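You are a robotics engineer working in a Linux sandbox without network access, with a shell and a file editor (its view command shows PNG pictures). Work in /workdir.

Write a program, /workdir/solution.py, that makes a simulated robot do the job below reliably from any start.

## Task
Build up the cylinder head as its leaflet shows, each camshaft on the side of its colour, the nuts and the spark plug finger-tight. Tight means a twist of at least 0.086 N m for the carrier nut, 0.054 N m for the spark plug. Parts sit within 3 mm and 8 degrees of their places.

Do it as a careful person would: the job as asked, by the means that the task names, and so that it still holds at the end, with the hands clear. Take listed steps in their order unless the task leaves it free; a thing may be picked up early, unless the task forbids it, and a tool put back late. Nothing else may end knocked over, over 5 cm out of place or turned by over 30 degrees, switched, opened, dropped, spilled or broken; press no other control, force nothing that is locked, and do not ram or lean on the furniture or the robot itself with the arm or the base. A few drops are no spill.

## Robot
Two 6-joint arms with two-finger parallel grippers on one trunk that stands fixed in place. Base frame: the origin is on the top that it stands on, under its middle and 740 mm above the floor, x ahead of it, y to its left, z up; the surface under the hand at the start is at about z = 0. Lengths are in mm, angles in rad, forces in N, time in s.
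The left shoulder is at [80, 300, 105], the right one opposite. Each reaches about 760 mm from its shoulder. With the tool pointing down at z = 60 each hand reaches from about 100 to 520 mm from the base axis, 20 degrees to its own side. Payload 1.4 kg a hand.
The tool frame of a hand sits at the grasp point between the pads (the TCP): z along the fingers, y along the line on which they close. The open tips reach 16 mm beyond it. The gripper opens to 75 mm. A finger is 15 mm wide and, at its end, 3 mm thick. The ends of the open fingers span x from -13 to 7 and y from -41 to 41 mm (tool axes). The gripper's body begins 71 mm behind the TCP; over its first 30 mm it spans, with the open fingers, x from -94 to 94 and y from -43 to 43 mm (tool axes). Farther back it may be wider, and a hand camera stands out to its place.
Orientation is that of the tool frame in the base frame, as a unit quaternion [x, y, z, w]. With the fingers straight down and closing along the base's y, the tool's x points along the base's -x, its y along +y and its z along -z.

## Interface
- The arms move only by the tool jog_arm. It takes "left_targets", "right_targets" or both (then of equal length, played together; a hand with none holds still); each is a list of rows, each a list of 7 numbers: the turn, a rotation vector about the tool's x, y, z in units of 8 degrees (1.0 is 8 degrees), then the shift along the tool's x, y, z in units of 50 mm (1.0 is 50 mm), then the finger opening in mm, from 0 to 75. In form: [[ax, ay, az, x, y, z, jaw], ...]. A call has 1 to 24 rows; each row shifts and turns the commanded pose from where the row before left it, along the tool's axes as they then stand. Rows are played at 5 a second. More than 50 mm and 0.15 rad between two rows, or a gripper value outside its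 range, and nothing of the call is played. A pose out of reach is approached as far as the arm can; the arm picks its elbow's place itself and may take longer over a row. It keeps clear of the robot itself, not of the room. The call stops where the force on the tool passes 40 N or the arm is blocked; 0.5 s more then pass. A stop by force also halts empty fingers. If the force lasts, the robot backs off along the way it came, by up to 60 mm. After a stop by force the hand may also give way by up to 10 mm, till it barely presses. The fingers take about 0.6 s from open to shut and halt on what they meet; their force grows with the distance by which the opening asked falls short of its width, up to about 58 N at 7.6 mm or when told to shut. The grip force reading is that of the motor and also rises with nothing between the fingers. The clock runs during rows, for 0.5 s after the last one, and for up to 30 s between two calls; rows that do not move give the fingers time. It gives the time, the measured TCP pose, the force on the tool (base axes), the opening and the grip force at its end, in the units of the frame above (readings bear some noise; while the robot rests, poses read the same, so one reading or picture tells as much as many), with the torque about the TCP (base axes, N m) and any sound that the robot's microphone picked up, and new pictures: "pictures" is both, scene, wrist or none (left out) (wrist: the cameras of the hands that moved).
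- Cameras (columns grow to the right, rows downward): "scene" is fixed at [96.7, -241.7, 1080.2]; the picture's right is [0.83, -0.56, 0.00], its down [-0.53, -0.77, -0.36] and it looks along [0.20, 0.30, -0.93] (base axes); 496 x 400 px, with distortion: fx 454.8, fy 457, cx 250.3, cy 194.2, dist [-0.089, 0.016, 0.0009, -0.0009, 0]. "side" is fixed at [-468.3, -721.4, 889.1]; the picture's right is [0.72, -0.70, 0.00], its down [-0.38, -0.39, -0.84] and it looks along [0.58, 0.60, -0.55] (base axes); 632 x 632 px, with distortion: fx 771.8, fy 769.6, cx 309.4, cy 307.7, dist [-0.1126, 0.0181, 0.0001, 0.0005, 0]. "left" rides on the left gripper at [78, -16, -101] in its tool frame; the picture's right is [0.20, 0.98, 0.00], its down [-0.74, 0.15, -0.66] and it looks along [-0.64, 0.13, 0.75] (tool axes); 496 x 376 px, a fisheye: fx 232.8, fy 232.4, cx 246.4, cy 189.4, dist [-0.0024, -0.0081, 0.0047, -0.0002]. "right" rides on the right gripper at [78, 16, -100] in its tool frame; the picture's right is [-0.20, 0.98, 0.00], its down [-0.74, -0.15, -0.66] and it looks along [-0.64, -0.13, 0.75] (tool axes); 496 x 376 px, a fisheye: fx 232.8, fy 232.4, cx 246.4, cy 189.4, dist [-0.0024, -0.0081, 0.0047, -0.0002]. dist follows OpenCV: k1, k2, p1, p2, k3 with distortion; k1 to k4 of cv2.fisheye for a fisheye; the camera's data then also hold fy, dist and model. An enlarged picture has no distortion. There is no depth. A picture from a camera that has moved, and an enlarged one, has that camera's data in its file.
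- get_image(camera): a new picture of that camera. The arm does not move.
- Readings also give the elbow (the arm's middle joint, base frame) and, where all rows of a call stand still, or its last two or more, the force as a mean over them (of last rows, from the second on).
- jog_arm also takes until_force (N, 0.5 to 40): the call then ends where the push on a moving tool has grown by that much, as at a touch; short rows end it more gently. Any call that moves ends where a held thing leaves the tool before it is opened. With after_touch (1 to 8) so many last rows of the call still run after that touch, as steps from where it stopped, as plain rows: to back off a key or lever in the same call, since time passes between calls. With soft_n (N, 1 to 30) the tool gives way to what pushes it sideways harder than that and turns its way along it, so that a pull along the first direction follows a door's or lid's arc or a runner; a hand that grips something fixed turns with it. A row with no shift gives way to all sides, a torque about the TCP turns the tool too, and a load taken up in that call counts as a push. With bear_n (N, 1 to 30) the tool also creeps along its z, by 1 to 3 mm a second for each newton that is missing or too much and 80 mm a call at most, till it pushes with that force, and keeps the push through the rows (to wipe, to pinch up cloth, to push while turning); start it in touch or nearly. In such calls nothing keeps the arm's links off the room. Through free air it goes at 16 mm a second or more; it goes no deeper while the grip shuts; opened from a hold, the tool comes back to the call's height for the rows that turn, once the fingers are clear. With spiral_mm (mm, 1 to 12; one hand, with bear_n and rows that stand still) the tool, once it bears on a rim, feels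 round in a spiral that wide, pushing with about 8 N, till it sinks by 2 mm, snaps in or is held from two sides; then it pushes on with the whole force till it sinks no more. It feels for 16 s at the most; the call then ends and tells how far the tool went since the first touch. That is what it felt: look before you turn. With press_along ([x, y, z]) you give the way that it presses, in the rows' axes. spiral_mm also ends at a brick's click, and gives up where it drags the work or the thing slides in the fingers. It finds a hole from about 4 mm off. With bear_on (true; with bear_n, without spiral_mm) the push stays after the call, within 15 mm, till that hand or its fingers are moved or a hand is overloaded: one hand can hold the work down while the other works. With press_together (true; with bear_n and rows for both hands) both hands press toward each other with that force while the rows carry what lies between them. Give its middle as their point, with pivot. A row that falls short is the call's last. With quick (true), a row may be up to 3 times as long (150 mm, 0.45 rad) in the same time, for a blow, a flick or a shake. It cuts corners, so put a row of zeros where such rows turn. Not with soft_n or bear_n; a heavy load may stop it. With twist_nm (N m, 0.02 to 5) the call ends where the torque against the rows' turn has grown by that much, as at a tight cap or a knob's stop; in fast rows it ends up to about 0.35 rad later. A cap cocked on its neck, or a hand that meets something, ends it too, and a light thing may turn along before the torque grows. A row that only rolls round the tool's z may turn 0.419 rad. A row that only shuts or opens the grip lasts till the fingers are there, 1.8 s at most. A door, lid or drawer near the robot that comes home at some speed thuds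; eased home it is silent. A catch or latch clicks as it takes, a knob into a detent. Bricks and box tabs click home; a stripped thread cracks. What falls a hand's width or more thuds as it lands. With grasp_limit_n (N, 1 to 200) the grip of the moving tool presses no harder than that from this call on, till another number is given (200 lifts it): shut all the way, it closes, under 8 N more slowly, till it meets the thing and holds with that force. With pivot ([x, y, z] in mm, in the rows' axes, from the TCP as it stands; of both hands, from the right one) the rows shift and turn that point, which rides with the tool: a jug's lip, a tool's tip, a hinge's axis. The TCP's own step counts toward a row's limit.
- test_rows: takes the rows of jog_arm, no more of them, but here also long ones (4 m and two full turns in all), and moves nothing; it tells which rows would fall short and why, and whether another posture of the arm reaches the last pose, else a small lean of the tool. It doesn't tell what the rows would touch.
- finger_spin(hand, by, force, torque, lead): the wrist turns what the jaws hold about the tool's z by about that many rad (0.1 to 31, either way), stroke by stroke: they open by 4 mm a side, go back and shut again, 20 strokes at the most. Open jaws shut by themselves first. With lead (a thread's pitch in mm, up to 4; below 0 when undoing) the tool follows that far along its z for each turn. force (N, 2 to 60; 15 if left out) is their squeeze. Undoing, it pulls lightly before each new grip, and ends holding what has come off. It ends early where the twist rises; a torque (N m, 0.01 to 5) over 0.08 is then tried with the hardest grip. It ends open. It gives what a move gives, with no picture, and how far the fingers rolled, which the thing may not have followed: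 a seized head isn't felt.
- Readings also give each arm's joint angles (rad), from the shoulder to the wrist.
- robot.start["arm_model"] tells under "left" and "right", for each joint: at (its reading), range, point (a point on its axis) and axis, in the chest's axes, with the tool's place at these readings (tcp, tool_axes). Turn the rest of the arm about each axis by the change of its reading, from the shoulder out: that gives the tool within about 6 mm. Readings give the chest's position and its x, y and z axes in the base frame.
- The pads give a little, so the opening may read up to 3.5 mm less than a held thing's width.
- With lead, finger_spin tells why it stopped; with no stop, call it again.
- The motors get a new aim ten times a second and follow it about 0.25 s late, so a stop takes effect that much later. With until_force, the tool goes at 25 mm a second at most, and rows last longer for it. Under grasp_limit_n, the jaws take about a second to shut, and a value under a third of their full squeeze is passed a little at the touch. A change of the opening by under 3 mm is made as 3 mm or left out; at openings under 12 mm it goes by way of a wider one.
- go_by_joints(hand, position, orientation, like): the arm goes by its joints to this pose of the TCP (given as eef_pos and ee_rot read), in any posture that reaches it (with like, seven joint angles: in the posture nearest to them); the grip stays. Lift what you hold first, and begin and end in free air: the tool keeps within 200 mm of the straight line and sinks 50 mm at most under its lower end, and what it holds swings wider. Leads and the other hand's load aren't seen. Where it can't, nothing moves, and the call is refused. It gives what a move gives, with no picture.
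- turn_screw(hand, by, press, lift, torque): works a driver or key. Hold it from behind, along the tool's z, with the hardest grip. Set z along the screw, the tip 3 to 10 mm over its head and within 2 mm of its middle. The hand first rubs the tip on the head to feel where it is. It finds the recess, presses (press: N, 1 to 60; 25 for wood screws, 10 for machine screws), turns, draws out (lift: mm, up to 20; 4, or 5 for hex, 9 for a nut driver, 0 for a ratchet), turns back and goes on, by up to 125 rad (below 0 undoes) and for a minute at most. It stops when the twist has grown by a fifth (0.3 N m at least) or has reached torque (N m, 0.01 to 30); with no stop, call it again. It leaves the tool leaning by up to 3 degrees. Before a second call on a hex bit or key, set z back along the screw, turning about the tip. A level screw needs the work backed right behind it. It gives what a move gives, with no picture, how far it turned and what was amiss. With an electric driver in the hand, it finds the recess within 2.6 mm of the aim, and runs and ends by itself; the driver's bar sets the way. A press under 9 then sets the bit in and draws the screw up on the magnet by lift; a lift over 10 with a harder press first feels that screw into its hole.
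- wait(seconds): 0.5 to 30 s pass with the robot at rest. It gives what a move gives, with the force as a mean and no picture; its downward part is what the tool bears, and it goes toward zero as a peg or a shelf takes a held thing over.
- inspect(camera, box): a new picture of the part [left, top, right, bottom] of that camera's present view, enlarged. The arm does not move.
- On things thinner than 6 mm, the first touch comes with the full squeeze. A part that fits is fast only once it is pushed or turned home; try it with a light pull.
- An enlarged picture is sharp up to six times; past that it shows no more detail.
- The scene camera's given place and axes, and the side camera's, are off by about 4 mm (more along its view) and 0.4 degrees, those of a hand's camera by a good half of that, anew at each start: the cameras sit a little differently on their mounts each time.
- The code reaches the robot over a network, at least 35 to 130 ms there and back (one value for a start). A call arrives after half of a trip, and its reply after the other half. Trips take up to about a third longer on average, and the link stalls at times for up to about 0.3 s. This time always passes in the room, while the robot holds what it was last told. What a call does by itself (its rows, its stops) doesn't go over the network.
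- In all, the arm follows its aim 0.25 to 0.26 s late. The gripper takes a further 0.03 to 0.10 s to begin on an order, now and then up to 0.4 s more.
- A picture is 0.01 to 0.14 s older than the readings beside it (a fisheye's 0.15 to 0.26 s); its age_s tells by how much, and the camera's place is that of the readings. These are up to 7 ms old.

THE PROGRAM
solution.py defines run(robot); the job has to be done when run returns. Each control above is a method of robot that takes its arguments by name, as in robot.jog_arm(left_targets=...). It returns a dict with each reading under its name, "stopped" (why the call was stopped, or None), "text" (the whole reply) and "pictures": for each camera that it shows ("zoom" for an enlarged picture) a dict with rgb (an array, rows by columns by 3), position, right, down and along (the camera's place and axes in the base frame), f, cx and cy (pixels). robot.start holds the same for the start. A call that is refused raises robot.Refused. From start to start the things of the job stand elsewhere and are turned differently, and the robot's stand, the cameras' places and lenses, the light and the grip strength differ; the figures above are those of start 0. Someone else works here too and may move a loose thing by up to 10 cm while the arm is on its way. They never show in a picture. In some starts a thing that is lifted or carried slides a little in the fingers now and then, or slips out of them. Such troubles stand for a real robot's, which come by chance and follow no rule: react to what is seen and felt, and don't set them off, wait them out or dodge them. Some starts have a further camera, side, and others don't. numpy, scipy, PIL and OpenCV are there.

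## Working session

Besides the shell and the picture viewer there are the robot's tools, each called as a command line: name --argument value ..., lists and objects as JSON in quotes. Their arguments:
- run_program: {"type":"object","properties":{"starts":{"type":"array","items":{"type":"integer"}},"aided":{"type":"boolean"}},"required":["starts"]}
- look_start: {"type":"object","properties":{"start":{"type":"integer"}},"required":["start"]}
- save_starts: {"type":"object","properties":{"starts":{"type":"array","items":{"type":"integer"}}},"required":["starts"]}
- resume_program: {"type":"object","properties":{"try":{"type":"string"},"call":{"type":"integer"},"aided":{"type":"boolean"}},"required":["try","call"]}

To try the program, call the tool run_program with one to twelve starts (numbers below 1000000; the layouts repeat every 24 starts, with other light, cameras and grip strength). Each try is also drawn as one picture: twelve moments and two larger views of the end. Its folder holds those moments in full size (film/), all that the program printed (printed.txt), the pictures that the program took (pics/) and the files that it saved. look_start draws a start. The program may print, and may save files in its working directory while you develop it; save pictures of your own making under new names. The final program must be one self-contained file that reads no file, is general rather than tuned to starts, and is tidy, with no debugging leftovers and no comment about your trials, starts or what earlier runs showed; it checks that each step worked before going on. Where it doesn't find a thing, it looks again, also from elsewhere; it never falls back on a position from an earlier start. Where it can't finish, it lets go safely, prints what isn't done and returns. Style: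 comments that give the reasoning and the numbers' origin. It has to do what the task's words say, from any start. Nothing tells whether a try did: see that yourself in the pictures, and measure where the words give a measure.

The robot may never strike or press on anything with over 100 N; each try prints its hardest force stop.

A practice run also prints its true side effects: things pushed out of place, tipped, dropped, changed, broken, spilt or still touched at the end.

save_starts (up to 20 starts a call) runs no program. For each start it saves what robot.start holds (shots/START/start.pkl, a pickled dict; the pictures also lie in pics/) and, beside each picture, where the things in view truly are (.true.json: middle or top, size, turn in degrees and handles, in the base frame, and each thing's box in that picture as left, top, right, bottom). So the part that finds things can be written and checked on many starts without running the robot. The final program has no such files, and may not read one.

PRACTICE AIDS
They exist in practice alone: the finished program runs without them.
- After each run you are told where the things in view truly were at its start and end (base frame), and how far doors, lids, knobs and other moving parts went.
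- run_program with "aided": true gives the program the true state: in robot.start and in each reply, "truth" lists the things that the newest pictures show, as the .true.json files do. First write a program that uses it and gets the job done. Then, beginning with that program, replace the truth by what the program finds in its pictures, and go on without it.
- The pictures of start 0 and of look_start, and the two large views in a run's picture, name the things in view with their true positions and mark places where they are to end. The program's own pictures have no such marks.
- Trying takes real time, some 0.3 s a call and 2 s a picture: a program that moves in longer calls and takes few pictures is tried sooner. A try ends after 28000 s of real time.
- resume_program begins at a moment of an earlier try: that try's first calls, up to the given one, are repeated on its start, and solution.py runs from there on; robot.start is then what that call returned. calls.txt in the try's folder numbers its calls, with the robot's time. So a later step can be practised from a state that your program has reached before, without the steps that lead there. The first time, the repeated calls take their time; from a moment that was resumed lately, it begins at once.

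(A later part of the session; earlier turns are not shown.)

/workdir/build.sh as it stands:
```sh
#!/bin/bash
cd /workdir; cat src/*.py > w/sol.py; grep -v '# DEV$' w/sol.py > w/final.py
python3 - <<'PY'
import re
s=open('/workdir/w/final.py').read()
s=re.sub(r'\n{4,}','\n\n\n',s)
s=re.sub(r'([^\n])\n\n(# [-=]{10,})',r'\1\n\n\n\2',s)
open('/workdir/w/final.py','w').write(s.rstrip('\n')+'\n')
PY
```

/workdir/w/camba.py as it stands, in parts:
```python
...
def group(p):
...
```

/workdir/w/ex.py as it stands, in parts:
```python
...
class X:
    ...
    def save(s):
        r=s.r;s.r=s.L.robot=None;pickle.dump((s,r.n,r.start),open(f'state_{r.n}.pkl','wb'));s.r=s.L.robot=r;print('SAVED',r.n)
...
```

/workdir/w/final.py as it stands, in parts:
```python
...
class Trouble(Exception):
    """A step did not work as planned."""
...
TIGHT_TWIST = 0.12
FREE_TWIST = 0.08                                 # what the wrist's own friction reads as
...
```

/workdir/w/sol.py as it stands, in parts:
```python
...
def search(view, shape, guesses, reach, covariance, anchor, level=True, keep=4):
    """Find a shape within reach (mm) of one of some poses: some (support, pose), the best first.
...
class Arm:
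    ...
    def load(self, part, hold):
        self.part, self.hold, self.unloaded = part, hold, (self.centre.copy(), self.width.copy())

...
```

View /workdir/w/chk057b.png

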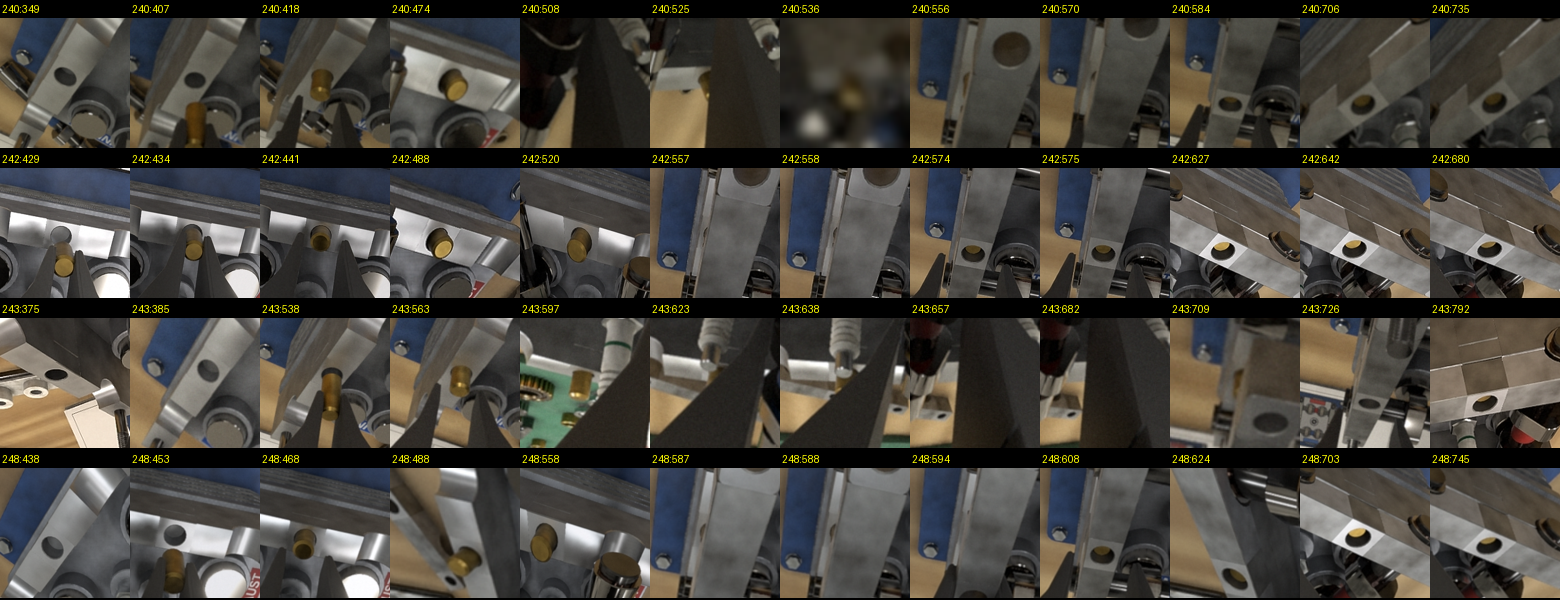

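```bash
cd /workdir/runs; python3 - <<'EOF'
from PIL import Image, ImageDraw
import glob,re,json
import numpy as np
W=Image.new('RGB',(12*130,150))
s,(hx,hy)=243,(365,80)
fs=sorted(glob.glob(f'057_start{s}/pics/*_zoom.png'),key=lambda f:int(re.search(r'(\d+)_zoom',f).group(1)))
N=int(re.search(r'(\d+)_zoom',fs[-1]).group(1))
P=np.array([hx,hy+52,105.]); out=[]
for f in fs:
    n=int(re.search(r'(\d+)_zoom',f).group(1))
    if not 0.4*N<n<0.7*N: continue
    j=json.load(open(f.replace('png','json'))); d=P-np.array(j['position']); z=d@j['along']
    if z<=0: continue
    u=j['cx']+j['f']*(d@j['right'])/z; v=j['cy']+j['f']*(d@j['down'])/z
    im=Image.open(f); R=j['f']*32/z
    if R<u<im.width-R and R<v<im.height-R and z<350: out.append((n,im.crop((int(u-R),int(v-R),int(u+R),int(v+R))).resize((130,130))))
idx=np.linspace(0,len(out)-1,min(12,len(out))).astype(int)
for c,i in enumerate(idx):
    W.paste(out[i][1],(c*130,18)); ImageDraw.Draw(W).text((c*130+2,3),f'{s}:{out[i][0]}',fill=(255,255,0))
W.save('/workdir/w/chk057c.png')
EOF
cd ..; grep -n '# DEV$' src/*.py | cut -c1-200; grep -n 'raise Trouble' src/*.py | cut -c1-170; sed -n 222,350p src/80_job.py
```

```text
src/10_geometry.py:73:heading = lambda T: np.arctan2(T[1, 0], T[0, 0])  # DEV
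src/45_space.py:135:    stuck(arm, goal, space)  # DEV
src/50_calibrate.py:55:    log("  resid", np.abs(misses(x)[:-9].reshape(-1, 6)).max(axis=0))  # DEV
src/60_survey.py:91:        if len(marks): log("  paint", kind.name, T[:3, 3].round(), colour, np.percentile(view.colours(marks, measure), 60))  # DEV
src/60_survey.py:125:        log("head", eye.name, support, head[:2, 3], heading(head) / DEG, label_balance(view, head))  # DEV
src/60_survey.py:139:    show(view, [(leaflet_shape(200), T)], "leaflet")  # DEV
src/60_survey.py:140:    log("leaflet", view.support(leaflet_shape(200), T, 2.0), (inv(head) @ T)[:3, 3], heading(T) / DEG)  # DEV
src/65_world.py:126:                    log(" found" if self.believes(part) else " faint", kind.name, part.colour or "", part.middle.round(), part.merit)  # DEV
src/65_world.py:127:                elif self.fits_in(part): log(" spare", kind.name, part.colour or "", part.middle.round(), part.merit)  # DEV
src/75_closeup.py:21:    log("   best", [(round(camshaft_roll(P) / DEG), round(view.support(shape, P)[0], 2)) for P in fits]) if count > 4 else 0  # DEV
src/75_closeup.py:73:        log("   ends", found[0], same[0], swapped[0])  # DEV
src/75_closeup.py:80:            log("   faces", found[0], view.support(kind.shape, P)[0])  # DEV
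src/75_closeup.py:111:    log("   loose", support, other[0], to_step(inv(T) @ other[1]) * [1, 1, 1, 57, 57, 57])  # DEV
src/75_closeup.py:117:        log("   rolled", support, other[0], to_step(inv(T) @ other[1])[4] / DEG)  # DEV
src/75_closeup.py:120:    show(view, [(kind.shape, T)], f"held {support:.2f}", kind.name, expected, tool)  # DEV
src/80_job.py:119:                log(" cal failed", __import__("sys").exc_info()[1].args[0])  # DEV
src/80_job.py:123:            show(view, [(shape, seen)], f"cal {support:.2f}")  # DEV
src/80_job.py:124:            log(" cal", arm.name, mounted, support, to_step(inv(head) @ seen) * [1, 1, 1, 57, 57, 57])  # DEV
src/80_job.py:131:        log(" offsets", arm.offsets * 1e3, "foot", arm.foot - arm.base)  # DEV
src/80_job.py:180:                log(" look", arm.name, places.mean(axis=0).round(), chances.sum())  # DEV
src/80_job.py:187:                show(views[-1], [(p.kind.outline, p.pose) for p in self.world.parts], "find")  # DEV
src/80_job.py:217:        show(view, [(shape, seen)], f"head {support:.2f}")  # DEV
src/80_job.py:218:        log("   head", support, view.support(shape, seen)[1], apply(head @ inv(seen), point) - point)  # DEV
src/80_job.py:233:        show(view, [(kind.shape, seen), (kind.shape, before)][:1], f"part {support:.2f}", kind.name, before)  # DEV
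src/80_job.py:234:        log("   part", support, apply(seen, kind.middle) - part.middle, to_step(inv(before) @ seen)[3:] / DEG, true(kind, seen))  # DEV
src/80_job.py:273:                    log("  confirm", part.kind.name, offset(part, seat)[0], offset(part, seat)[1] / DEG)  # DEV
src/80_job.py:282:            log("   held", support, as_was, arm.gap, to_step(shift(z=-10) @ hold @ inv(arm.hold) @ shift(z=10)) * [1, 1, 1, 57, 57, 57], true(arm.part.kind, arm.pose @ hold))  # DEV
src/80_job.py:305:            stuck(part, seat, None)  # DEV
src/80_job.py:311:        log(" fetch", kind.name, part.middle.round(), arm.name, "grasp", (kind.grasps + kind.last_resorts).index(grasp), station.cost, station.total)  # DEV
src/80_job.py:334:        log("   grasp", arm.error(T, TIPS)[:3], "gap", arm.gap, arm.reply[arm.name + "_grip_force"])  # DEV
src/80_job.py:347:        log("   load", (arm.centre - arm.unloaded[0]) * 1e3)  # DEV
src/80_job.py:365:        log("   gauge2", (rim - plug)[2, 3], slide, ray, true(PLUG, plug), true(PLUG, shift(*slide * ray) @ plug))  # DEV
src/80_job.py:380:            log("   aim", error[:3], error[3:] / DEG)  # DEV
src/80_job.py:391:            log("    z", z, -arm.error(goal, point)[:3], arm.reply[arm.name + "_ft_force"], true(arm.part.kind, arm.pose @ arm.hold))  # DEV
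src/80_job.py:400:        log("   unload", (arm.centre - arm.unloaded[0]) * 1e3, (arm.width - arm.unloaded[1]) * 1e3)  # DEV
src/80_job.py:404:        before = apply(arm.pose, TIPS)  # DEV
src/80_job.py:406:        log("   risen", apply(arm.pose, TIPS) - before)  # DEV
src/80_job.py:442:        log(" deliver", "seat" if station.site is plan.goal else station.place[:3, 3].round(), station.cost, station.stroke / DEG, camshaft_roll(station.place) / DEG)  # DEV
src/80_job.py:459:        log("    dip", start - 7, (arm.pose @ arm.hold - place)[:3, 3], true(kind, arm.pose @ arm.hold))  # DEV
src/80_job.py:470:            log("    z side0", -arm.error(place @ inv(arm.hold), arm.hold[:3, 3])[:3], true(kind, arm.pose @ arm.hold))  # DEV
src/80_job.py:472:            log("    z side", -arm.error(place @ inv(arm.hold), arm.hold[:3, 3])[:3], true(kind, arm.pose @ arm.hold))  # DEV
src/80_job.py:493:        log(" tighten", arm.name, "grasp", kind.grasps.index(station.grasp), station.cost, stroke / DEG)  # DEV
src/80_job.py:512:                log("  height", offset(part, seat)[0])  # DEV
src/80_job.py:521:                log("    turn", count, height, end[1] / DEG, -arm.error(place @ shift(z=end[0]) @ rot_z(-end[1]) @ inv(hold), hold[:3, 3])[:3], "M", twists[-1], "gap", arm.gap)  # DE
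src/80_job.py:602:                log("TROUBLE", str(trouble))  # DEV
src/80_job.py:610:        log("STEP", len(self.done), kind.name)  # DEV
src/40_arm.py:194:                    raise Trouble(f"the {self.name} arm was stopped: {reply['stopped'] or 'out of reach'}")
src/40_arm.py:245:            raise Trouble(f"the {self.name} arm cannot reach along a line")
src/40_arm.py:280:            raise Trouble(f"the {self.name} arm is at a joint's limit")
src/40_arm.py:319:            raise Trouble(f"the {self.name} hand's camera does not face what it is to look at")
src/45_space.py:136:    raise Trouble(f"the {arm.name} arm has no clear way")
src/70_plan.py:264:            raise Trouble(f"no hand can turn the {self.kind.name}")
src/80_job.py:60:            raise Trouble(f"the {arm.name} arm does not reach so far")
src/80_job.py:129:            raise Trouble(f"the {arm.name} hand's camera does not make out the head")
src/80_job.py:206:                raise Trouble("the head is not in view")
src/80_job.py:222:            raise Trouble("the head is not made out")
src/80_job.py:255:        raise Trouble(f"the {part.kind.name} is not where it was")
src/80_job.py:287:            raise Trouble(f"the {arm.part.kind.name} has slipped out")
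src/80_job.py:295:            raise Trouble(f"the {part.kind.name} is just out of reach")
src/80_job.py:309:            raise Trouble(f"no hand can take the {part.kind.name} where it lies")
src/80_job.py:332:            raise Trouble(f"the fingers landed on something by the {kind.name}")
src/80_job.py:339:            raise Trouble(f"the fingers did not close on the {kind.name} as planned")
src/80_job.py:440:                raise Trouble(f"there is nowhere to put the {kind.name} as it is held")
src/80_job.py:466:            raise Trouble(f"the {kind.name} did not go in")
src/80_job.py:486:            raise Trouble("the wrist cannot make the stroke")
src/80_job.py:527:                raise Trouble(f"the fingers lost the {kind.name}")
src/80_job.py:538:            raise Trouble(f"the {kind.name} did not screw home")
            raise Trouble("the head is not made out")
        else:
            self.register()

    def examine(self, part, reach, seat=None):
        """Measure where a part is. Tells whether it was made out."""
        arm, kind, before = self.arm, part.kind, part.pose
        view = arm.look(part.middle, kind.radius + reach + 5)
        view.screens += self.world.screens(part)
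        on_head = self.world.on_head(part.middle)
        support, seen = locate(view, kind, before, reach, part.askew, on_head)
        show(view, [(kind.shape, seen), (kind.shape, before)][:1], f"part {support:.2f}", kind.name, before)  # DEV
        log("   part", support, apply(seen, kind.middle) - part.middle, to_step(inv(before) @ seen)[3:] / DEG, true(kind, seen))  # DEV
        if support < kind.least:
            return False
        part.pose = seen
        if kind is CAMSHAFT:
            return True
        if seat is not None:
            # A picture hardly tells how far off a part is, but it is on the seat's axis.
            eye = view.camera[:3, 3]
            ray = part.middle - eye
            slide = ray * (ray[:2] @ (seat[:2, 3] - eye[:2]) / (ray[:2] @ ray[:2]) - 1)
            if norm(slide) < 7:
                part.pose = shift(*slide) @ part.pose
        elif not (on_head or part.askew and (abs(seen[2, 0]) > 2.5 * DEG or part.middle[2] > 16)):
            # It stands at a known height; what seems otherwise is the arm's error.
            fix = shift(z=(kind.middle if part.askew else apply(before, kind.middle))[2] - part.middle[2])
            arm.bias, part.pose = fix @ arm.bias, fix @ part.pose
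        return True

    def miss(self, part):
        self.world.lose(part)
        raise Trouble(f"the {part.kind.name} is not where it was")

    def pinpoint(self, part, reach):
        """Measure a part that is to be handled. One that is not there is struck off."""
        if not self.examine(part, reach):
            self.miss(part)

    def confirm(self, part, seat, there=True):
        """Measure how a part lies on the head; if that is unclear, from two other sides too."""
        arm = self.arm
        for turn in (0, 0.9, -0.9):
            with suppress(Trouble):
                if turn or not there:
                    self.go(tool_down((*part.middle[:2], 172), arm.azimuth(part.middle) + turn, 0.15))
                    self.register()
                self.register(part.middle, 75)
                if self.examine(part, 5, seat):
                    part.checked = True
                    log("  confirm", part.kind.name, offset(part, seat)[0], offset(part, seat)[1] / DEG)  # DEV
                    return
        self.miss(part)

    def check_hold(self, fresh=False):
        """Make sure that the part is in the fingers, and measure how; it may have slid."""
        arm = self.arm
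        if arm.gap >= 4:
            support, hold, as_was = locate_held(arm)
            log("   held", support, as_was, arm.gap, to_step(shift(z=-10) @ hold @ inv(arm.hold) @ shift(z=10)) * [1, 1, 1, 57, 57, 57], true(arm.part.kind, arm.pose @ hold))  # DEV
            # The first measure, against the plain table, is the better one unless it clearly fails.
            if support > arm.part.kind.least and (fresh or support > as_was + 0.1):
                arm.hold = hold
        if arm.gap < 4:
            raise Trouble(f"the {arm.part.kind.name} has slipped out")

    # -- handling ----------------------------------------------------------------------------
    def approach(self, part, grasp, within):
        """Bring the open fingers to just over a part."""
        arm = self.arm
        above = over(arm, part.kind, part.pose, part.pose @ grasp.pose, spare=8 * DEG)
        if above is None:
            raise Trouble(f"the {part.kind.name} is just out of reach")
        if norm(arm.error(above, TIPS)[:3]) > 10:
            arm.move(above)
        arm.settle(above, TIPS, within, 4.0, 1.5 * DEG, 2.5 * DEG, clear=True)

    def fetch(self, part, seat):
        """Take a part, unless a close look first shows that it has to be planned again."""
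        station = Plan(self.world, self.arms, part, seat).taking()
        if station is None:
            # The others go first, which may clear the way. Then it is sought afresh, for it may not be what it seemed.
            stuck(part, seat, None)  # DEV
            part.tries += 3
            if part.tries > 7:
                self.world.lose(part)
            raise Trouble(f"no hand can take the {part.kind.name} where it lies")
        arm, kind, grasp = station.arm, part.kind, station.grasp
        log(" fetch", kind.name, part.middle.round(), arm.name, "grasp", (kind.grasps + kind.last_resorts).index(grasp), station.cost, station.total)  # DEV
        if not arm.calibrated:
            return self.use(arm)
        self.use(arm)
        part.pose, arm.jaw = station.place, station.opening
        self.attempt = T = part.pose @ grasp.pose
        self.go(over(arm, kind, part.pose, T, HOVER))
        if self.world.on_head(part.middle):
            self.register()
        # The second look, from just over the part, leaves little room for the arm's errors.
        for reach, most_shift, most_turn, within in ((14, 7, 6 * DEG, 1.5), (4, 12, 35 * DEG, 1.2)):
            self.pinpoint(part, reach)
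            change, T = to_step(inv(T) @ part.pose @ grasp.pose), part.pose @ grasp.pose
            if norm(change[:3]) > most_shift or norm(change[3:]) > most_turn:
                return
            self.approach(part, grasp, within)
        arm.move(shift(z=1) @ T, 6.0, 0)
        # Friction alone leaves the hand up to 6 mm high.
        if arm.error(T, TIPS)[2] > -9:
            arm.settle(T, TIPS, 1.2, 0.9, 1.5 * DEG, 2.5 * DEG, 7)
        if arm.error(T, TIPS)[2] < -3:
            raise Trouble(f"the fingers landed on something by the {kind.name}")
        arm.grip(0)
        log("   grasp", arm.error(T, TIPS)[:3], "gap", arm.gap, arm.reply[arm.name + "_grip_force"])  # DEV
        # The pads give by up to 3.5 mm; a nut is 2 mm wider over its corners, and a lobe is not round.
        least, most = (2 * LOBE_BASE, grasp.width + 2.5) if kind is CAMSHAFT else (grasp.width, grasp.width + 0.7)
        if not least - 3.6 < arm.gap < most:
            arm.release(station.opening)
            raise Trouble(f"the fingers did not close on the {kind.name} as planned")
        # The jaws have centred the part and squared it to themselves.
        arm.load(part, from_step(to_step(inv(arm.pose) @ T) * (1, 0, 1, 0, 1, 0)) @ inv(grasp.closed.pose))
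        part.sure, part.checked, part.misses, part.origin = True, False, 0, inv(arm.bias) @ arm.pose @ arm.hold
        self.world.lost = [p for p in self.world.lost if self.world.lacks(p.kind)]
        self.world.parts.remove(part)
        # What the arm falls short by as it lifts is the part's weight.
        self.rise(station.site.rise + 8 * (kind is CAMSHAFT), 0.9 if kind.long else 0)
        log("   load", (arm.centre - arm.unloaded[0]) * 1e3)  # DEV
        self.check_hold(fresh=True)

    def gauge(self, hole):
```

View /workdir/w/chk057c.png

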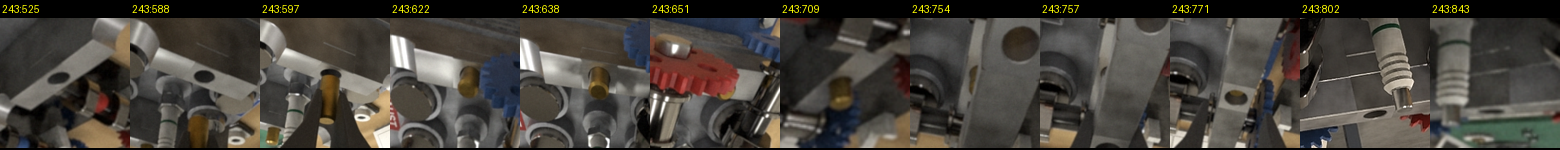

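```bash
cd /workdir/w; grep -n 'FREE_TWIST\|TIGHT_TWIST' ../src/*.py | head -4; sed -n 1,21p ../src/80_job.py; ./E <<'EOF'
sub('80','''                self.trouble = str(trouble)
''','''                self.trouble = str(trouble)
                print(f"Setback: {trouble}.")
''')
sub('80','''            raise Trouble(f"the {kind.name} did not screw home")
''','''            raise Trouble(f"the {kind.name} did not screw home")
        print(f"A {kind.name} is home, at a twist of {np.mean(twists[-3:]):.2f} N m.")
''')
EOF
cd ..; ./build.sh; diff w/final.py solution.py; cp w/final.py solution.py; python3 -c "import solution"
```

```text
../src/80_job.py:17:TIGHT_TWIST = 0.12
../src/80_job.py:18:FREE_TWIST = 0.08                                 # what the wrist's own friction reads as
../src/80_job.py:505:        twists, firm = [FREE_TWIST] * 3, False
../src/80_job.py:523:                firm = np.mean(twists[-3:]) > min(np.median(twists), 1.5 * FREE_TWIST) + TIGHT_TWIST


# ---------------------------------------------------------------------------
# The job.
# ---------------------------------------------------------------------------
# The leaflet's steps in their order: kind, colour, and the seat in the head's frame.
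STEPS = ([(TAPPET, None, shift(a * VALVE_X, b * VALVE_Y, 62.0)) for a in (1, -1) for b in SIGNS]
         + [(PLUG, None, shift(z=62.2))]
         + [(DOWEL, None, shift(0, b * WALL_Y, 87.0)) for b in SIGNS]
         + [(CAMSHAFT, "blue", shift(VALVE_X, 0, WALL_TOP)), (CAMSHAFT, "red", shift(-VALVE_X, 0, WALL_TOP))]
         + [(CARRIER, None, shift(0, b * WALL_Y, WALL_TOP)) for b in SIGNS]
         + [(NUT, None, shift(a * STUD_X, b * WALL_Y, 116.0)) for a, b in ((1, -1), (-1, 1), (1, 1), (-1, -1))])
TUCKED = np.array([0, -0.2, 1.3, 1.45, 0, 0])     # the hand is 300 mm up, over everything on the bench
PARKED = np.array([2.1, 0.2, 1.2, 1.3, 0, 0])     # the left arm, behind the bench and out of the cameras' way
# A thread counts as tight once it takes this much more twist (N m) than it did running free: over
# both 0.086 and 0.054, and under the 0.2 at which the fingers slip on the plug's insulator.
TIGHT_TWIST = 0.12
FREE_TWIST = 0.08                                 # what the wrist's own friction reads as
TRIES = 30


2630d2629
<         print(f"A {kind.name} is home, at a twist of {np.mean(twists[-3:]):.2f} N m.")
2695d2693
<                 print(f"Setback: {trouble}.")
```

```bash
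cd /workdir/w; ./E <<'EOF'
sub('80','''                firm = np.mean(twists[-3:]) > min(np.median(twists), 1.5 * FREE_TWIST) + TIGHT_TWIST
''','''                twist = np.mean(twists[-3:]) - min(np.median(twists), 1.5 * FREE_TWIST)
                firm = twist > TIGHT_TWIST
''')
sub('80','''is home, at a twist of {np.mean(twists[-3:]):.2f} N m.")''','''is home, at a twist of {twist:.2f} N m.")''')
EOF
cd ..; ./build.sh; diff w/final.py solution.py; cp w/final.py solution.py; python3 -c "import solution"; awk 'length>120' solution.py | wc -l
```

```text
2614,2615c2614
<                 twist = np.mean(twists[-3:]) - min(np.median(twists), 1.5 * FREE_TWIST)
<                 firm = twist > TIGHT_TWIST
---
>                 firm = np.mean(twists[-3:]) > min(np.median(twists), 1.5 * FREE_TWIST) + TIGHT_TWIST
2631c2630
<         print(f"A {kind.name} is home, at a twist of {twist:.2f} N m.")
---
>         print(f"A {kind.name} is home, at a twist of {np.mean(twists[-3:]):.2f} N m.")
0
```

run_program --starts '[250,251,252,253,254,255,256,257,258,259]' --aided false

```text
start 250: the program ran to its end; ended at 2280 s after 1194 calls; force stops 0; side effects: none; picture: runs/058_start250/film.png
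truly, at the start (base frame, mm): blue inlet camshaft middle [466.0, 593.0, 34.0], turned -83.0 degrees; red exhaust camshaft middle [238.0, 290.0, 18.0], turned 94.0 degrees; bucket tappet middle [287.0, 535.0, 11.0], turned -47.0 degrees; bucket tappet middle [264.0, 592.0, 11.0], turned -84.0 degrees; bucket tappet middle [218.0, 656.0, 11.0], turned -81.0 degrees; bucket tappet middle [201.0, 451.0, 11.0], turned 170.0 degrees; dowel pin middle [381.0, 155.0, 12.0], turned 125.0 degrees; cam carrier middle [114.0, 456.0, 9.0], turned 34.0 degrees; dowel pin middle [416.0, 127.0, 12.0], turned 113.0 degrees; cam carrier middle [172.0, 169.0, 9.0], turned -7.0 degrees; carrier nut middle [514.0, 382.0, 6.0], turned -135.0 degrees; carrier nut middle [488.0, 459.0, 6.0], turned -153.0 degrees; carrier nut middle [294.0, 163.0, 6.0], turned -38.0 degrees; carrier nut middle [442.0, 180.0, 6.0], turned -39.0 degrees; spark plug middle [490.0, 202.0, 48.0], turned -91.0 degrees; gearbox mainshaft middle [365.0, -200.0, 104.0], turned -90.0 degrees
truly, at the end (base frame, mm): blue inlet camshaft middle [402.0, 388.0, 98.0], turned -90.0 degrees; red exhaust camshaft middle [326.0, 389.0, 98.0], turned -90.0 degrees; bucket tappet middle [403.0, 360.0, 73.0], turned -2.0 degrees; bucket tappet middle [327.0, 361.0, 73.0], turned -83.0 degrees; bucket tappet middle [327.0, 399.0, 73.0], turned -96.0 degrees; bucket tappet middle [402.0, 399.0, 73.0], turned 51.0 degrees; dowel pin middle [365.0, 328.0, 99.0], turned 170.0 degrees; cam carrier middle [365.0, 432.0, 107.0], turned -90.0 degrees; dowel pin middle [365.0, 432.0, 99.0], turned 129.0 degrees; cam carrier middle [365.0, 328.0, 107.0], turned 90.0 degrees; carrier nut middle [426.0, 328.0, 122.0], turned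 -131.0 degrees; carrier nut middle [304.0, 432.0, 122.0], turned 154.0 degrees; carrier nut middle [304.0, 328.0, 122.0], turned 50.0 degrees; carrier nut middle [426.0, 432.0, 122.0], turned -11.0 degrees; spark plug middle [365.0, 380.0, 99.0], turned -1.0 degrees
A spark plug is home, at a twist of 0.13 N m.
A nut is home, at a twist of 0.15 N m.
A nut is home, at a twist of 0.13 N m.
A nut is home, at a twist of 0.16 N m.
A nut is home, at a twist of 0.17 N m.
The head is built up.

start 251: the program ran to its end; ended at 2449 s after 1223 calls; force stops 0; side effects: none; picture: runs/058_start251/film.png
truly, at the start (base frame, mm): blue inlet camshaft middle [457.0, 310.0, 34.0], turned -88.0 degrees; red exhaust camshaft middle [373.0, 307.0, 34.0], turned -88.0 degrees; bucket tappet middle [275.0, 223.0, 11.0], turned 75.0 degrees; bucket tappet middle [384.0, -64.0, 11.0], turned 23.0 degrees; bucket tappet middle [157.0, 254.0, 11.0], turned -13.0 degrees; bucket tappet middle [195.0, 0.0, 11.0], turned -1.0 degrees; dowel pin middle [207.0, -81.0, 12.0], turned 60.0 degrees; cam carrier middle [285.0, -121.0, 9.0], turned -96.0 degrees; dowel pin middle [489.0, 71.0, 12.0], turned -125.0 degrees; cam carrier middle [152.0, 98.0, 9.0], turned 145.0 degrees; carrier nut middle [253.0, -28.0, 6.0], turned -61.0 degrees; carrier nut middle [511.0, -193.0, 6.0], turned 24.0 degrees; carrier nut middle [375.0, -188.0, 6.0], turned 84.0 degrees; carrier nut middle [391.0, -137.0, 6.0], turned -137.0 degrees; spark plug middle [458.0, -114.0, 48.0], turned -82.0 degrees; camshaft rest middle [415.0, 300.0, 16.0], turned -88.0 degrees
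truly, at the end (base frame, mm): blue inlet camshaft middle [402.0, 89.0, 98.0], turned -90.0 degrees; red exhaust camshaft middle [326.0, 88.0, 98.0], turned -90.0 degrees; bucket tappet middle [403.0, 99.0, 73.0], turned -15.0 degrees; bucket tappet middle [403.0, 61.0, 73.0], turned -36.0 degrees; bucket tappet middle [327.0, 99.0, 73.0], turned -133.0 degrees; bucket tappet middle [327.0, 61.0, 73.0], turned 29.0 degrees; dowel pin middle [365.0, 132.0, 99.0], turned 106.0 degrees; cam carrier middle [365.0, 27.0, 107.0], turned -90.0 degrees; dowel pin middle [365.0, 28.0, 99.0], turned -20.0 degrees; cam carrier middle [365.0, 133.0, 107.0], turned -90.0 degrees; carrier nut middle [304.0, 132.0, 122.0], turned 5.0 degrees; carrier nut middle [304.0, 28.0, 122.0], turned 132.0 degrees; carrier nut middle [426.0, 132.0, 122.0], turned 109.0 degrees; carrier nut middle [426.0, 28.0, 122.0], turned -71.0 degrees; spark plug middle [365.0, 80.0, 99.0], turned -15.0 degrees
A spark plug is home, at a twist of 0.15 N m.
A nut is home, at a twist of 0.15 N m.
A nut is home, at a twist of 0.20 N m.
A nut is home, at a twist of 0.17 N m.
Setback: the nut did not screw home.
Setback: the left arm was stopped: stopped in row 21 (left hand): the held thing left the tool; the commanded pose is now the measured one.
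A nut is home, at a twist of 0.14 N m.
The head is built up.

start 252: the program ran to its end; ended at 2322 s after 1189 calls; force stops 0; side effects: none; picture: runs/058_start252/film.png
truly, at the start (base frame, mm): blue inlet camshaft middle [483.0, 610.0, 34.0], turned -91.0 degrees; red exhaust camshaft middle [399.0, 611.0, 34.0], turned -91.0 degrees; bucket tappet middle [125.0, 532.0, 11.0], turned 146.0 degrees; bucket tappet middle [502.0, 411.0, 11.0], turned 85.0 degrees; bucket tappet middle [83.0, 592.0, 11.0], turned -175.0 degrees; bucket tappet middle [132.0, 329.0, 11.0], turned -2.0 degrees; dowel pin middle [270.0, 177.0, 12.0], turned 102.0 degrees; cam carrier middle [345.0, 244.0, 9.0], turned -80.0 degrees; dowel pin middle [486.0, 308.0, 12.0], turned -15.0 degrees; cam carrier middle [211.0, 435.0, 9.0], turned -178.0 degrees; carrier nut middle [230.0, 295.0, 6.0], turned 154.0 degrees; carrier nut middle [453.0, 229.0, 6.0], turned 103.0 degrees; carrier nut middle [206.0, 245.0, 6.0], turned 41.0 degrees; carrier nut middle [521.0, 306.0, 6.0], turned -176.0 degrees; spark plug middle [429.0, 108.0, 48.0], turned -95.0 degrees; gearbox mainshaft middle [365.0, -200.0, 104.0], turned -90.0 degrees
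truly, at the end (base frame, mm): blue inlet camshaft middle [402.0, 388.0, 98.0], turned -90.0 degrees; red exhaust camshaft middle [327.0, 389.0, 98.0], turned -90.0 degrees; bucket tappet middle [327.0, 361.0, 73.0], turned 131.0 degrees; bucket tappet middle [403.0, 361.0, 73.0], turned 160.0 degrees; bucket tappet middle [327.0, 399.0, 73.0], turned 95.0 degrees; bucket tappet middle [403.0, 400.0, 73.0], turned 148.0 degrees; dowel pin middle [365.0, 432.0, 99.0], turned 117.0 degrees; cam carrier middle [365.0, 329.0, 107.0], turned -90.0 degrees; dowel pin middle [365.0, 328.0, 99.0], turned -15.0 degrees; cam carrier middle [365.0, 432.0, 107.0], turned 90.0 degrees; carrier nut middle [304.0, 432.0, 122.0], turned -86.0 degrees; carrier nut middle [426.0, 432.0, 122.0], turned 169.0 degrees; carrier nut middle [304.0, 328.0, 122.0], turned 169.0 degrees; carrier nut middle [426.0, 328.0, 122.0], turned -141.0 degrees; spark plug middle [365.0, 380.0, 99.0], turned 13.0 degrees
Setback: the left arm was stopped: out of reach.
A spark plug is home, at a twist of 0.15 N m.
A nut is home, at a twist of 0.24 N m.
A nut is home, at a twist of 0.15 N m.
A nut is home, at a twist of 0.15 N m.
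A nut is home, at a twist of 0.13 N m.
The head is built up.

start 253: the program ran to its end; ended at 2485 s after 1272 calls; force stops 0; side effects: none; picture: runs/058_start253/film.png
truly, at the start (base frame, mm): blue inlet camshaft middle [464.0, 295.0, 34.0], turned -101.0 degrees; red exhaust camshaft middle [223.0, 330.0, 18.0], turned 102.0 degrees; bucket tappet middle [528.0, 168.0, 11.0], turned -43.0 degrees; bucket tappet middle [254.0, 253.0, 11.0], turned 73.0 degrees; bucket tappet middle [240.0, 157.0, 11.0], turned 52.0 degrees; bucket tappet middle [258.0, 38.0, 11.0], turned 101.0 degrees; dowel pin middle [478.0, 193.0, 12.0], turned 120.0 degrees; cam carrier middle [215.0, 17.0, 9.0], turned 2.0 degrees; dowel pin middle [377.0, 185.0, 12.0], turned 150.0 degrees; cam carrier middle [267.0, -124.0, 9.0], turned 118.0 degrees; carrier nut middle [520.0, 1.0, 6.0], turned 147.0 degrees; carrier nut middle [297.0, 215.0, 6.0], turned -35.0 degrees; carrier nut middle [510.0, 73.0, 6.0], turned -112.0 degrees; carrier nut middle [192.0, 219.0, 6.0], turned -53.0 degrees; spark plug middle [391.0, -181.0, 48.0], turned -97.0 degrees; large golden gear middle [377.0, -285.0, 19.0], turned -90.0 degrees
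truly, at the end (base frame, mm): blue inlet camshaft middle [404.0, 89.0, 98.0], turned -90.0 degrees; red exhaust camshaft middle [328.0, 89.0, 98.0], turned -90.0 degrees; bucket tappet middle [403.0, 99.0, 73.0], turned -133.0 degrees; bucket tappet middle [327.0, 99.0, 73.0], turned 29.0 degrees; bucket tappet middle [327.0, 61.0, 73.0], turned 112.0 degrees; bucket tappet middle [403.0, 61.0, 73.0], turned -19.0 degrees; dowel pin middle [365.0, 132.0, 99.0], turned 136.0 degrees; cam carrier middle [365.0, 27.0, 107.0], turned 90.0 degrees; dowel pin middle [365.0, 28.0, 99.0], turned -120.0 degrees; cam carrier middle [366.0, 132.0, 107.0], turned -90.0 degrees; carrier nut middle [426.0, 132.0, 122.0], turned -117.0 degrees; carrier nut middle [304.0, 132.0, 122.0], turned -57.0 degrees; carrier nut middle [426.0, 28.0, 122.0], turned -113.0 degrees; carrier nut middle [304.0, 28.0, 122.0], turned -72.0 degrees; spark plug middle [365.0, 80.0, 99.0], turned -16.0 degrees
Setback: the tappet is not where it was.
A spark plug is home, at a twist of 0.18 N m.
A nut is home, at a twist of 0.24 N m.
A nut is home, at a twist of 0.15 N m.
A nut is home, at a twist of 0.16 N m.
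A nut is home, at a twist of 0.17 N m.
The head is built up.

start 254: the program ran to its end; ended at 2435 s after 1220 calls; force stops 0; side effects: none; picture: runs/058_start254/film.png
truly, at the start (base frame, mm): blue inlet camshaft middle [479.0, 290.0, 34.0], turned -85.0 degrees; red exhaust camshaft middle [215.0, 167.0, 18.0], turned -160.0 degrees; bucket tappet middle [257.0, 341.0, 11.0], turned 47.0 degrees; bucket tappet middle [524.0, 80.0, 11.0], turned 171.0 degrees; bucket tappet middle [316.0, 299.0, 11.0], turned -76.0 degrees; bucket tappet middle [262.0, 251.0, 11.0], turned 137.0 degrees; dowel pin middle [494.0, 169.0, 12.0], turned -53.0 degrees; cam carrier middle [165.0, 33.0, 9.0], turned 86.0 degrees; dowel pin middle [258.0, -92.0, 12.0], turned 146.0 degrees; cam carrier middle [462.0, -210.0, 9.0], turned 98.0 degrees; carrier nut middle [158.0, -195.0, 6.0], turned -52.0 degrees; carrier nut middle [327.0, -57.0, 6.0], turned -141.0 degrees; carrier nut middle [306.0, -98.0, 6.0], turned 168.0 degrees; carrier nut middle [375.0, -43.0, 6.0], turned 114.0 degrees; spark plug middle [450.0, -131.0, 48.0], turned -110.0 degrees; large golden gear middle [377.0, -285.0, 19.0], turned -90.0 degrees
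truly, at the end (base frame, mm): blue inlet camshaft middle [402.0, 89.0, 98.0], turned -90.0 degrees; red exhaust camshaft middle [326.0, 88.0, 98.0], turned -90.0 degrees; bucket tappet middle [326.0, 99.0, 73.0], turned -12.0 degrees; bucket tappet middle [403.0, 61.0, 73.0], turned -174.0 degrees; bucket tappet middle [327.0, 61.0, 73.0], turned -121.0 degrees; bucket tappet middle [403.0, 99.0, 73.0], turned 108.0 degrees; dowel pin middle [365.0, 132.0, 99.0], turned -23.0 degrees; cam carrier middle [365.0, 27.0, 107.0], turned 90.0 degrees; dowel pin middle [365.0, 28.0, 99.0], turned -138.0 degrees; cam carrier middle [365.0, 132.0, 107.0], turned -90.0 degrees; carrier nut middle [304.0, 28.0, 122.0], turned 35.0 degrees; carrier nut middle [304.0, 132.0, 122.0], turned -115.0 degrees; carrier nut middle [426.0, 132.0, 122.0], turned -115.0 degrees; carrier nut middle [426.0, 28.0, 122.0], turned 139.0 degrees; spark plug middle [365.0, 80.0, 99.0], turned -30.0 degrees
A spark plug is home, at a twist of 0.14 N m.
A nut is home, at a twist of 0.15 N m.
A nut is home, at a twist of 0.19 N m.
A nut is home, at a twist of 0.19 N m.
A nut is home, at a twist of 0.16 N m.
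The head is built up.

start 255: the program ran to its end; ended at 2282 s after 1130 calls; force stops 0; side effects: none; picture: runs/058_start255/film.png
truly, at the start (base frame, mm): blue inlet camshaft middle [447.0, 353.0, 34.0], turned -87.0 degrees; red exhaust camshaft middle [131.0, 102.0, 18.0], turned 2.0 degrees; bucket tappet middle [524.0, 374.0, 11.0], turned -137.0 degrees; bucket tappet middle [235.0, 109.0, 11.0], turned 104.0 degrees; bucket tappet middle [248.0, 253.0, 11.0], turned -3.0 degrees; bucket tappet middle [518.0, 131.0, 11.0], turned 63.0 degrees; dowel pin middle [313.0, -96.0, 12.0], turned -133.0 degrees; cam carrier middle [440.0, -22.0, 9.0], turned 88.0 degrees; dowel pin middle [498.0, 91.0, 12.0], turned -116.0 degrees; cam carrier middle [138.0, -101.0, 9.0], turned -140.0 degrees; carrier nut middle [260.0, -71.0, 6.0], turned -55.0 degrees; carrier nut middle [232.0, 171.0, 6.0], turned 69.0 degrees; carrier nut middle [301.0, -37.0, 6.0], turned 106.0 degrees; carrier nut middle [330.0, -145.0, 6.0], turned 50.0 degrees; spark plug middle [469.0, -147.0, 48.0], turned -92.0 degrees; double sliding gear middle [370.0, -330.0, 29.0], turned -90.0 degrees
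truly, at the end (base frame, mm): blue inlet camshaft middle [402.0, 137.0, 98.0], turned -90.0 degrees; red exhaust camshaft middle [327.0, 139.0, 98.0], turned -90.0 degrees; bucket tappet middle [327.0, 150.0, 73.0], turned 118.0 degrees; bucket tappet middle [403.0, 149.0, 73.0], turned 104.0 degrees; bucket tappet middle [327.0, 111.0, 73.0], turned -48.0 degrees; bucket tappet middle [403.0, 111.0, 73.0], turned 62.0 degrees; dowel pin middle [365.0, 182.0, 99.0], turned -89.0 degrees; cam carrier middle [365.0, 79.0, 107.0], turned 90.0 degrees; dowel pin middle [365.0, 78.0, 99.0], turned -11.0 degrees; cam carrier middle [365.0, 182.0, 107.0], turned -90.0 degrees; carrier nut middle [426.0, 182.0, 122.0], turned 19.0 degrees; carrier nut middle [304.0, 182.0, 122.0], turned -175.0 degrees; carrier nut middle [426.0, 78.0, 122.0], turned 125.0 degrees; carrier nut middle [304.0, 78.0, 122.0], turned 125.0 degrees; spark plug middle [365.0, 130.0, 99.0], turned -15.0 degrees
A spark plug is home, at a twist of 0.13 N m.
Setback: the camshaft is not where it was.
A nut is home, at a twist of 0.16 N m.
A nut is home, at a twist of 0.14 N m.
A nut is home, at a twist of 0.16 N m.
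A nut is home, at a twist of 0.19 N m.
The head is built up.

start 256: the program ran to its end; ended at 2585 s after 1359 calls; force stops 0; side effects: none; picture: runs/058_start256/film.png
truly, at the start (base frame, mm): blue inlet camshaft middle [470.0, 258.0, 34.0], turned -118.0 degrees; red exhaust camshaft middle [192.0, 76.0, 18.0], turned -56.0 degrees; bucket tappet middle [516.0, 12.0, 11.0], turned 135.0 degrees; bucket tappet middle [227.0, 288.0, 11.0], turned 89.0 degrees; bucket tappet middle [202.0, 349.0, 11.0], turned 27.0 degrees; bucket tappet middle [195.0, 198.0, 11.0], turned 121.0 degrees; dowel pin middle [369.0, -201.0, 12.0], turned -114.0 degrees; cam carrier middle [328.0, -65.0, 9.0], turned 95.0 degrees; dowel pin middle [206.0, -30.0, 12.0], turned 170.0 degrees; cam carrier middle [299.0, -147.0, 9.0], turned -75.0 degrees; carrier nut middle [87.0, -31.0, 6.0], turned -72.0 degrees; carrier nut middle [217.0, -82.0, 6.0], turned -160.0 degrees; carrier nut middle [124.0, -80.0, 6.0], turned -115.0 degrees; carrier nut middle [174.0, -162.0, 6.0], turned -79.0 degrees; spark plug middle [462.0, -149.0, 48.0], turned -89.0 degrees; large golden gear middle [377.0, -285.0, 19.0], turned -90.0 degrees
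truly, at the end (base frame, mm): blue inlet camshaft middle [402.0, 89.0, 98.0], turned -90.0 degrees; red exhaust camshaft middle [326.0, 89.0, 98.0], turned -90.0 degrees; bucket tappet middle [403.0, 61.0, 73.0], turned 105.0 degrees; bucket tappet middle [327.0, 61.0, 73.0], turned 104.0 degrees; bucket tappet middle [327.0, 99.0, 73.0], turned -63.0 degrees; bucket tappet middle [403.0, 99.0, 73.0], turned 90.0 degrees; cam carrier middle [365.0, 28.0, 107.0], turned 90.0 degrees; dowel pin middle [365.0, 28.0, 99.0], turned -114.0 degrees; cam carrier middle [364.0, 133.0, 107.0], turned -90.0 degrees; carrier nut middle [304.0, 132.0, 122.0], turned 65.0 degrees; carrier nut middle [426.0, 28.0, 122.0], turned -116.0 degrees; carrier nut middle [426.0, 132.0, 122.0], turned 4.0 degrees; carrier nut middle [304.0, 28.0, 122.0], turned -100.0 degrees; spark plug middle [365.0, 80.0, 99.0], turned -2.0 degrees
A spark plug is home, at a twist of 0.14 N m.
A nut is home, at a twist of 0.13 N m.
A nut is home, at a twist of 0.16 N m.
A nut is home, at a twist of 0.15 N m.
A nut is home, at a twist of 0.16 N m.
The head is built up.

start 257: the program ran to its end; ended at 2171 s after 1137 calls; force stops 0; side effects: none; picture: runs/058_start257/film.png
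truly, at the start (base frame, mm): blue inlet camshaft middle [424.0, 604.0, 34.0], turned -93.0 degrees; red exhaust camshaft middle [340.0, 609.0, 34.0], turned -93.0 degrees; bucket tappet middle [493.0, 499.0, 11.0], turned -158.0 degrees; bucket tappet middle [292.0, 208.0, 11.0], turned 75.0 degrees; bucket tappet middle [123.0, 559.0, 11.0], turned -126.0 degrees; bucket tappet middle [327.0, 483.0, 11.0], turned 76.0 degrees; dowel pin middle [201.0, 347.0, 12.0], turned 29.0 degrees; cam carrier middle [188.0, 432.0, 9.0], turned 95.0 degrees; dowel pin middle [515.0, 437.0, 12.0], turned 22.0 degrees; cam carrier middle [399.0, 218.0, 9.0], turned -38.0 degrees; carrier nut middle [191.0, 127.0, 6.0], turned -124.0 degrees; carrier nut middle [280.0, 253.0, 6.0], turned 82.0 degrees; carrier nut middle [503.0, 340.0, 6.0], turned 0.0 degrees; carrier nut middle [257.0, 368.0, 6.0], turned 50.0 degrees; spark plug middle [499.0, 208.0, 48.0], turned -88.0 degrees; gearbox mainshaft middle [365.0, -200.0, 104.0], turned -90.0 degrees
truly, at the end (base frame, mm): blue inlet camshaft middle [402.0, 389.0, 98.0], turned -90.0 degrees; red exhaust camshaft middle [326.0, 389.0, 98.0], turned -90.0 degrees; bucket tappet middle [403.0, 399.0, 73.0], turned 126.0 degrees; bucket tappet middle [327.0, 361.0, 73.0], turned 121.0 degrees; bucket tappet middle [327.0, 399.0, 73.0], turned 99.0 degrees; bucket tappet middle [403.0, 361.0, 73.0], turned 106.0 degrees; dowel pin middle [365.0, 328.0, 99.0], turned -1.0 degrees; cam carrier middle [365.0, 432.0, 107.0], turned 90.0 degrees; dowel pin middle [365.0, 432.0, 99.0], turned -82.0 degrees; cam carrier middle [365.0, 328.0, 107.0], turned -90.0 degrees; carrier nut middle [304.0, 328.0, 122.0], turned -22.0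 degrees; carrier nut middle [426.0, 432.0, 122.0], turned 154.0 degrees; carrier nut middle [426.0, 328.0, 122.0], turned 19.0 degrees; carrier nut middle [304.0, 432.0, 122.0], turned 49.0 degrees; spark plug middle [365.0, 380.0, 99.0], turned 1.0 degrees; end cover middle [295.0, -560.0, 14.0], turned -90.0 degrees
A spark plug is home, at a twist of 0.13 N m.
A nut is home, at a twist of 0.17 N m.
A nut is home, at a twist of 0.14 N m.
A nut is home, at a twist of 0.20 N m.
A nut is home, at a twist of 0.28 N m.
The head is built up.

start 258: the program ran to its end; ended at 2437 s after 1280 calls; force stops 0; side effects: none; picture: runs/058_start258/film.png
truly, at the start (base frame, mm): blue inlet camshaft middle [482.0, 602.0, 34.0], turned -102.0 degrees; red exhaust camshaft middle [163.0, 531.0, 18.0], turned 144.0 degrees; bucket tappet middle [502.0, 453.0, 11.0], turned -160.0 degrees; bucket tappet middle [228.0, 287.0, 11.0], turned 170.0 degrees; bucket tappet middle [95.0, 626.0, 11.0], turned 138.0 degrees; bucket tappet middle [261.0, 576.0, 11.0], turned 112.0 degrees; dowel pin middle [476.0, 335.0, 12.0], turned 96.0 degrees; cam carrier middle [150.0, 291.0, 9.0], turned -169.0 degrees; dowel pin middle [235.0, 358.0, 12.0], turned -42.0 degrees; cam carrier middle [361.0, 169.0, 9.0], turned 75.0 degrees; carrier nut middle [339.0, 225.0, 6.0], turned -27.0 degrees; carrier nut middle [543.0, 86.0, 6.0], turned 119.0 degrees; carrier nut middle [275.0, 238.0, 6.0], turned -129.0 degrees; carrier nut middle [196.0, 130.0, 6.0], turned -102.0 degrees; spark plug middle [487.0, 206.0, 48.0], turned -103.0 degrees; pin stand middle [496.0, 243.0, 12.0], turned -103.0 degrees
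truly, at the end (base frame, mm): blue inlet camshaft middle [402.0, 388.0, 98.0], turned -90.0 degrees; red exhaust camshaft middle [326.0, 388.0, 98.0], turned -90.0 degrees; bucket tappet middle [403.0, 361.0, 73.0], turned -130.0 degrees; bucket tappet middle [402.0, 399.0, 73.0], turned 140.0 degrees; bucket tappet middle [327.0, 399.0, 73.0], turned -13.0 degrees; bucket tappet middle [327.0, 361.0, 73.0], turned 96.0 degrees; dowel pin middle [365.0, 328.0, 99.0], turned 80.0 degrees; cam carrier middle [365.0, 432.0, 107.0], turned 90.0 degrees; dowel pin middle [365.0, 432.0, 99.0], turned -163.0 degrees; cam carrier middle [364.0, 328.0, 107.0], turned 90.0 degrees; carrier nut middle [426.0, 328.0, 122.0], turned 94.0 degrees; carrier nut middle [426.0, 432.0, 122.0], turned -146.0 degrees; carrier nut middle [304.0, 432.0, 122.0], turned -101.0 degrees; carrier nut middle [304.0, 328.0, 122.0], turned -26.0 degrees; spark plug middle [365.0, 380.0, 99.0], turned -15.0 degrees
A spark plug is home, at a twist of 0.14 N m.
Setback: the fingers landed on something by the carrier.
A nut is home, at a twist of 0.14 N m.
A nut is home, at a twist of 0.13 N m.
A nut is home, at a twist of 0.16 N m.
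A nut is home, at a twist of 0.18 N m.
The head is built up.

start 259: the program ran to its end; ended at 2298 s after 1175 calls; force stops 0; side effects: none; picture: runs/058_start259/film.png
truly, at the start (base frame, mm): blue inlet camshaft middle [501.0, 315.0, 34.0], turned -100.0 degrees; red exhaust camshaft middle [418.0, 329.0, 34.0], turned -100.0 degrees; bucket tappet middle [296.0, 349.0, 11.0], turned 22.0 degrees; bucket tappet middle [297.0, 277.0, 11.0], turned -111.0 degrees; bucket tappet middle [143.0, 234.0, 11.0], turned 122.0 degrees; bucket tappet middle [514.0, 155.0, 11.0], turned 176.0 degrees; dowel pin middle [226.0, 218.0, 12.0], turned 6.0 degrees; cam carrier middle [241.0, 23.0, 9.0], turned 61.0 degrees; dowel pin middle [596.0, -104.0, 12.0], turned -17.0 degrees; cam carrier middle [316.0, -72.0, 9.0], turned -115.0 degrees; carrier nut middle [410.0, -26.0, 6.0], turned 134.0 degrees; carrier nut middle [202.0, 182.0, 6.0], turned 24.0 degrees; carrier nut middle [438.0, -122.0, 6.0], turned -73.0 degrees; carrier nut middle [485.0, 80.0, 6.0], turned 117.0 degrees; spark plug middle [511.0, -59.0, 48.0], turned -90.0 degrees; double sliding gear middle [370.0, -330.0, 29.0], turned -90.0 degrees
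truly, at the end (base frame, mm): blue inlet camshaft middle [402.0, 139.0, 98.0], turned -90.0 degrees; red exhaust camshaft middle [326.0, 138.0, 98.0], turned -90.0 degrees; bucket tappet middle [327.0, 149.0, 73.0], turned -9.0 degrees; bucket tappet middle [403.0, 149.0, 73.0], turned 174.0 degrees; bucket tappet middle [327.0, 110.0, 73.0], turned 152.0 degrees; bucket tappet middle [403.0, 111.0, 73.0], turned 161.0 degrees; dowel pin middle [365.0, 78.0, 99.0], turned 112.0 degrees; cam carrier middle [365.0, 77.0, 107.0], turned 90.0 degrees; dowel pin middle [365.0, 182.0, 99.0], turned -3.0 degrees; cam carrier middle [365.0, 182.0, 107.0], turned -90.0 degrees; carrier nut middle [426.0, 182.0, 122.0], turned 139.0 degrees; carrier nut middle [304.0, 182.0, 122.0], turned 124.0 degrees; carrier nut middle [304.0, 78.0, 122.0], turned -26.0 degrees; carrier nut middle [426.0, 78.0, 122.0], turned -128.0 degrees; spark plug middle [365.0, 130.0, 99.0], turned -32.0 degrees
A spark plug is home, at a twist of 0.15 N m.
A nut is home, at a twist of 0.24 N m.
A nut is home, at a twist of 0.14 N m.
A nut is home, at a twist of 0.20 N m.
A nut is home, at a twist of 0.15 N m.
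The head is built up.
```

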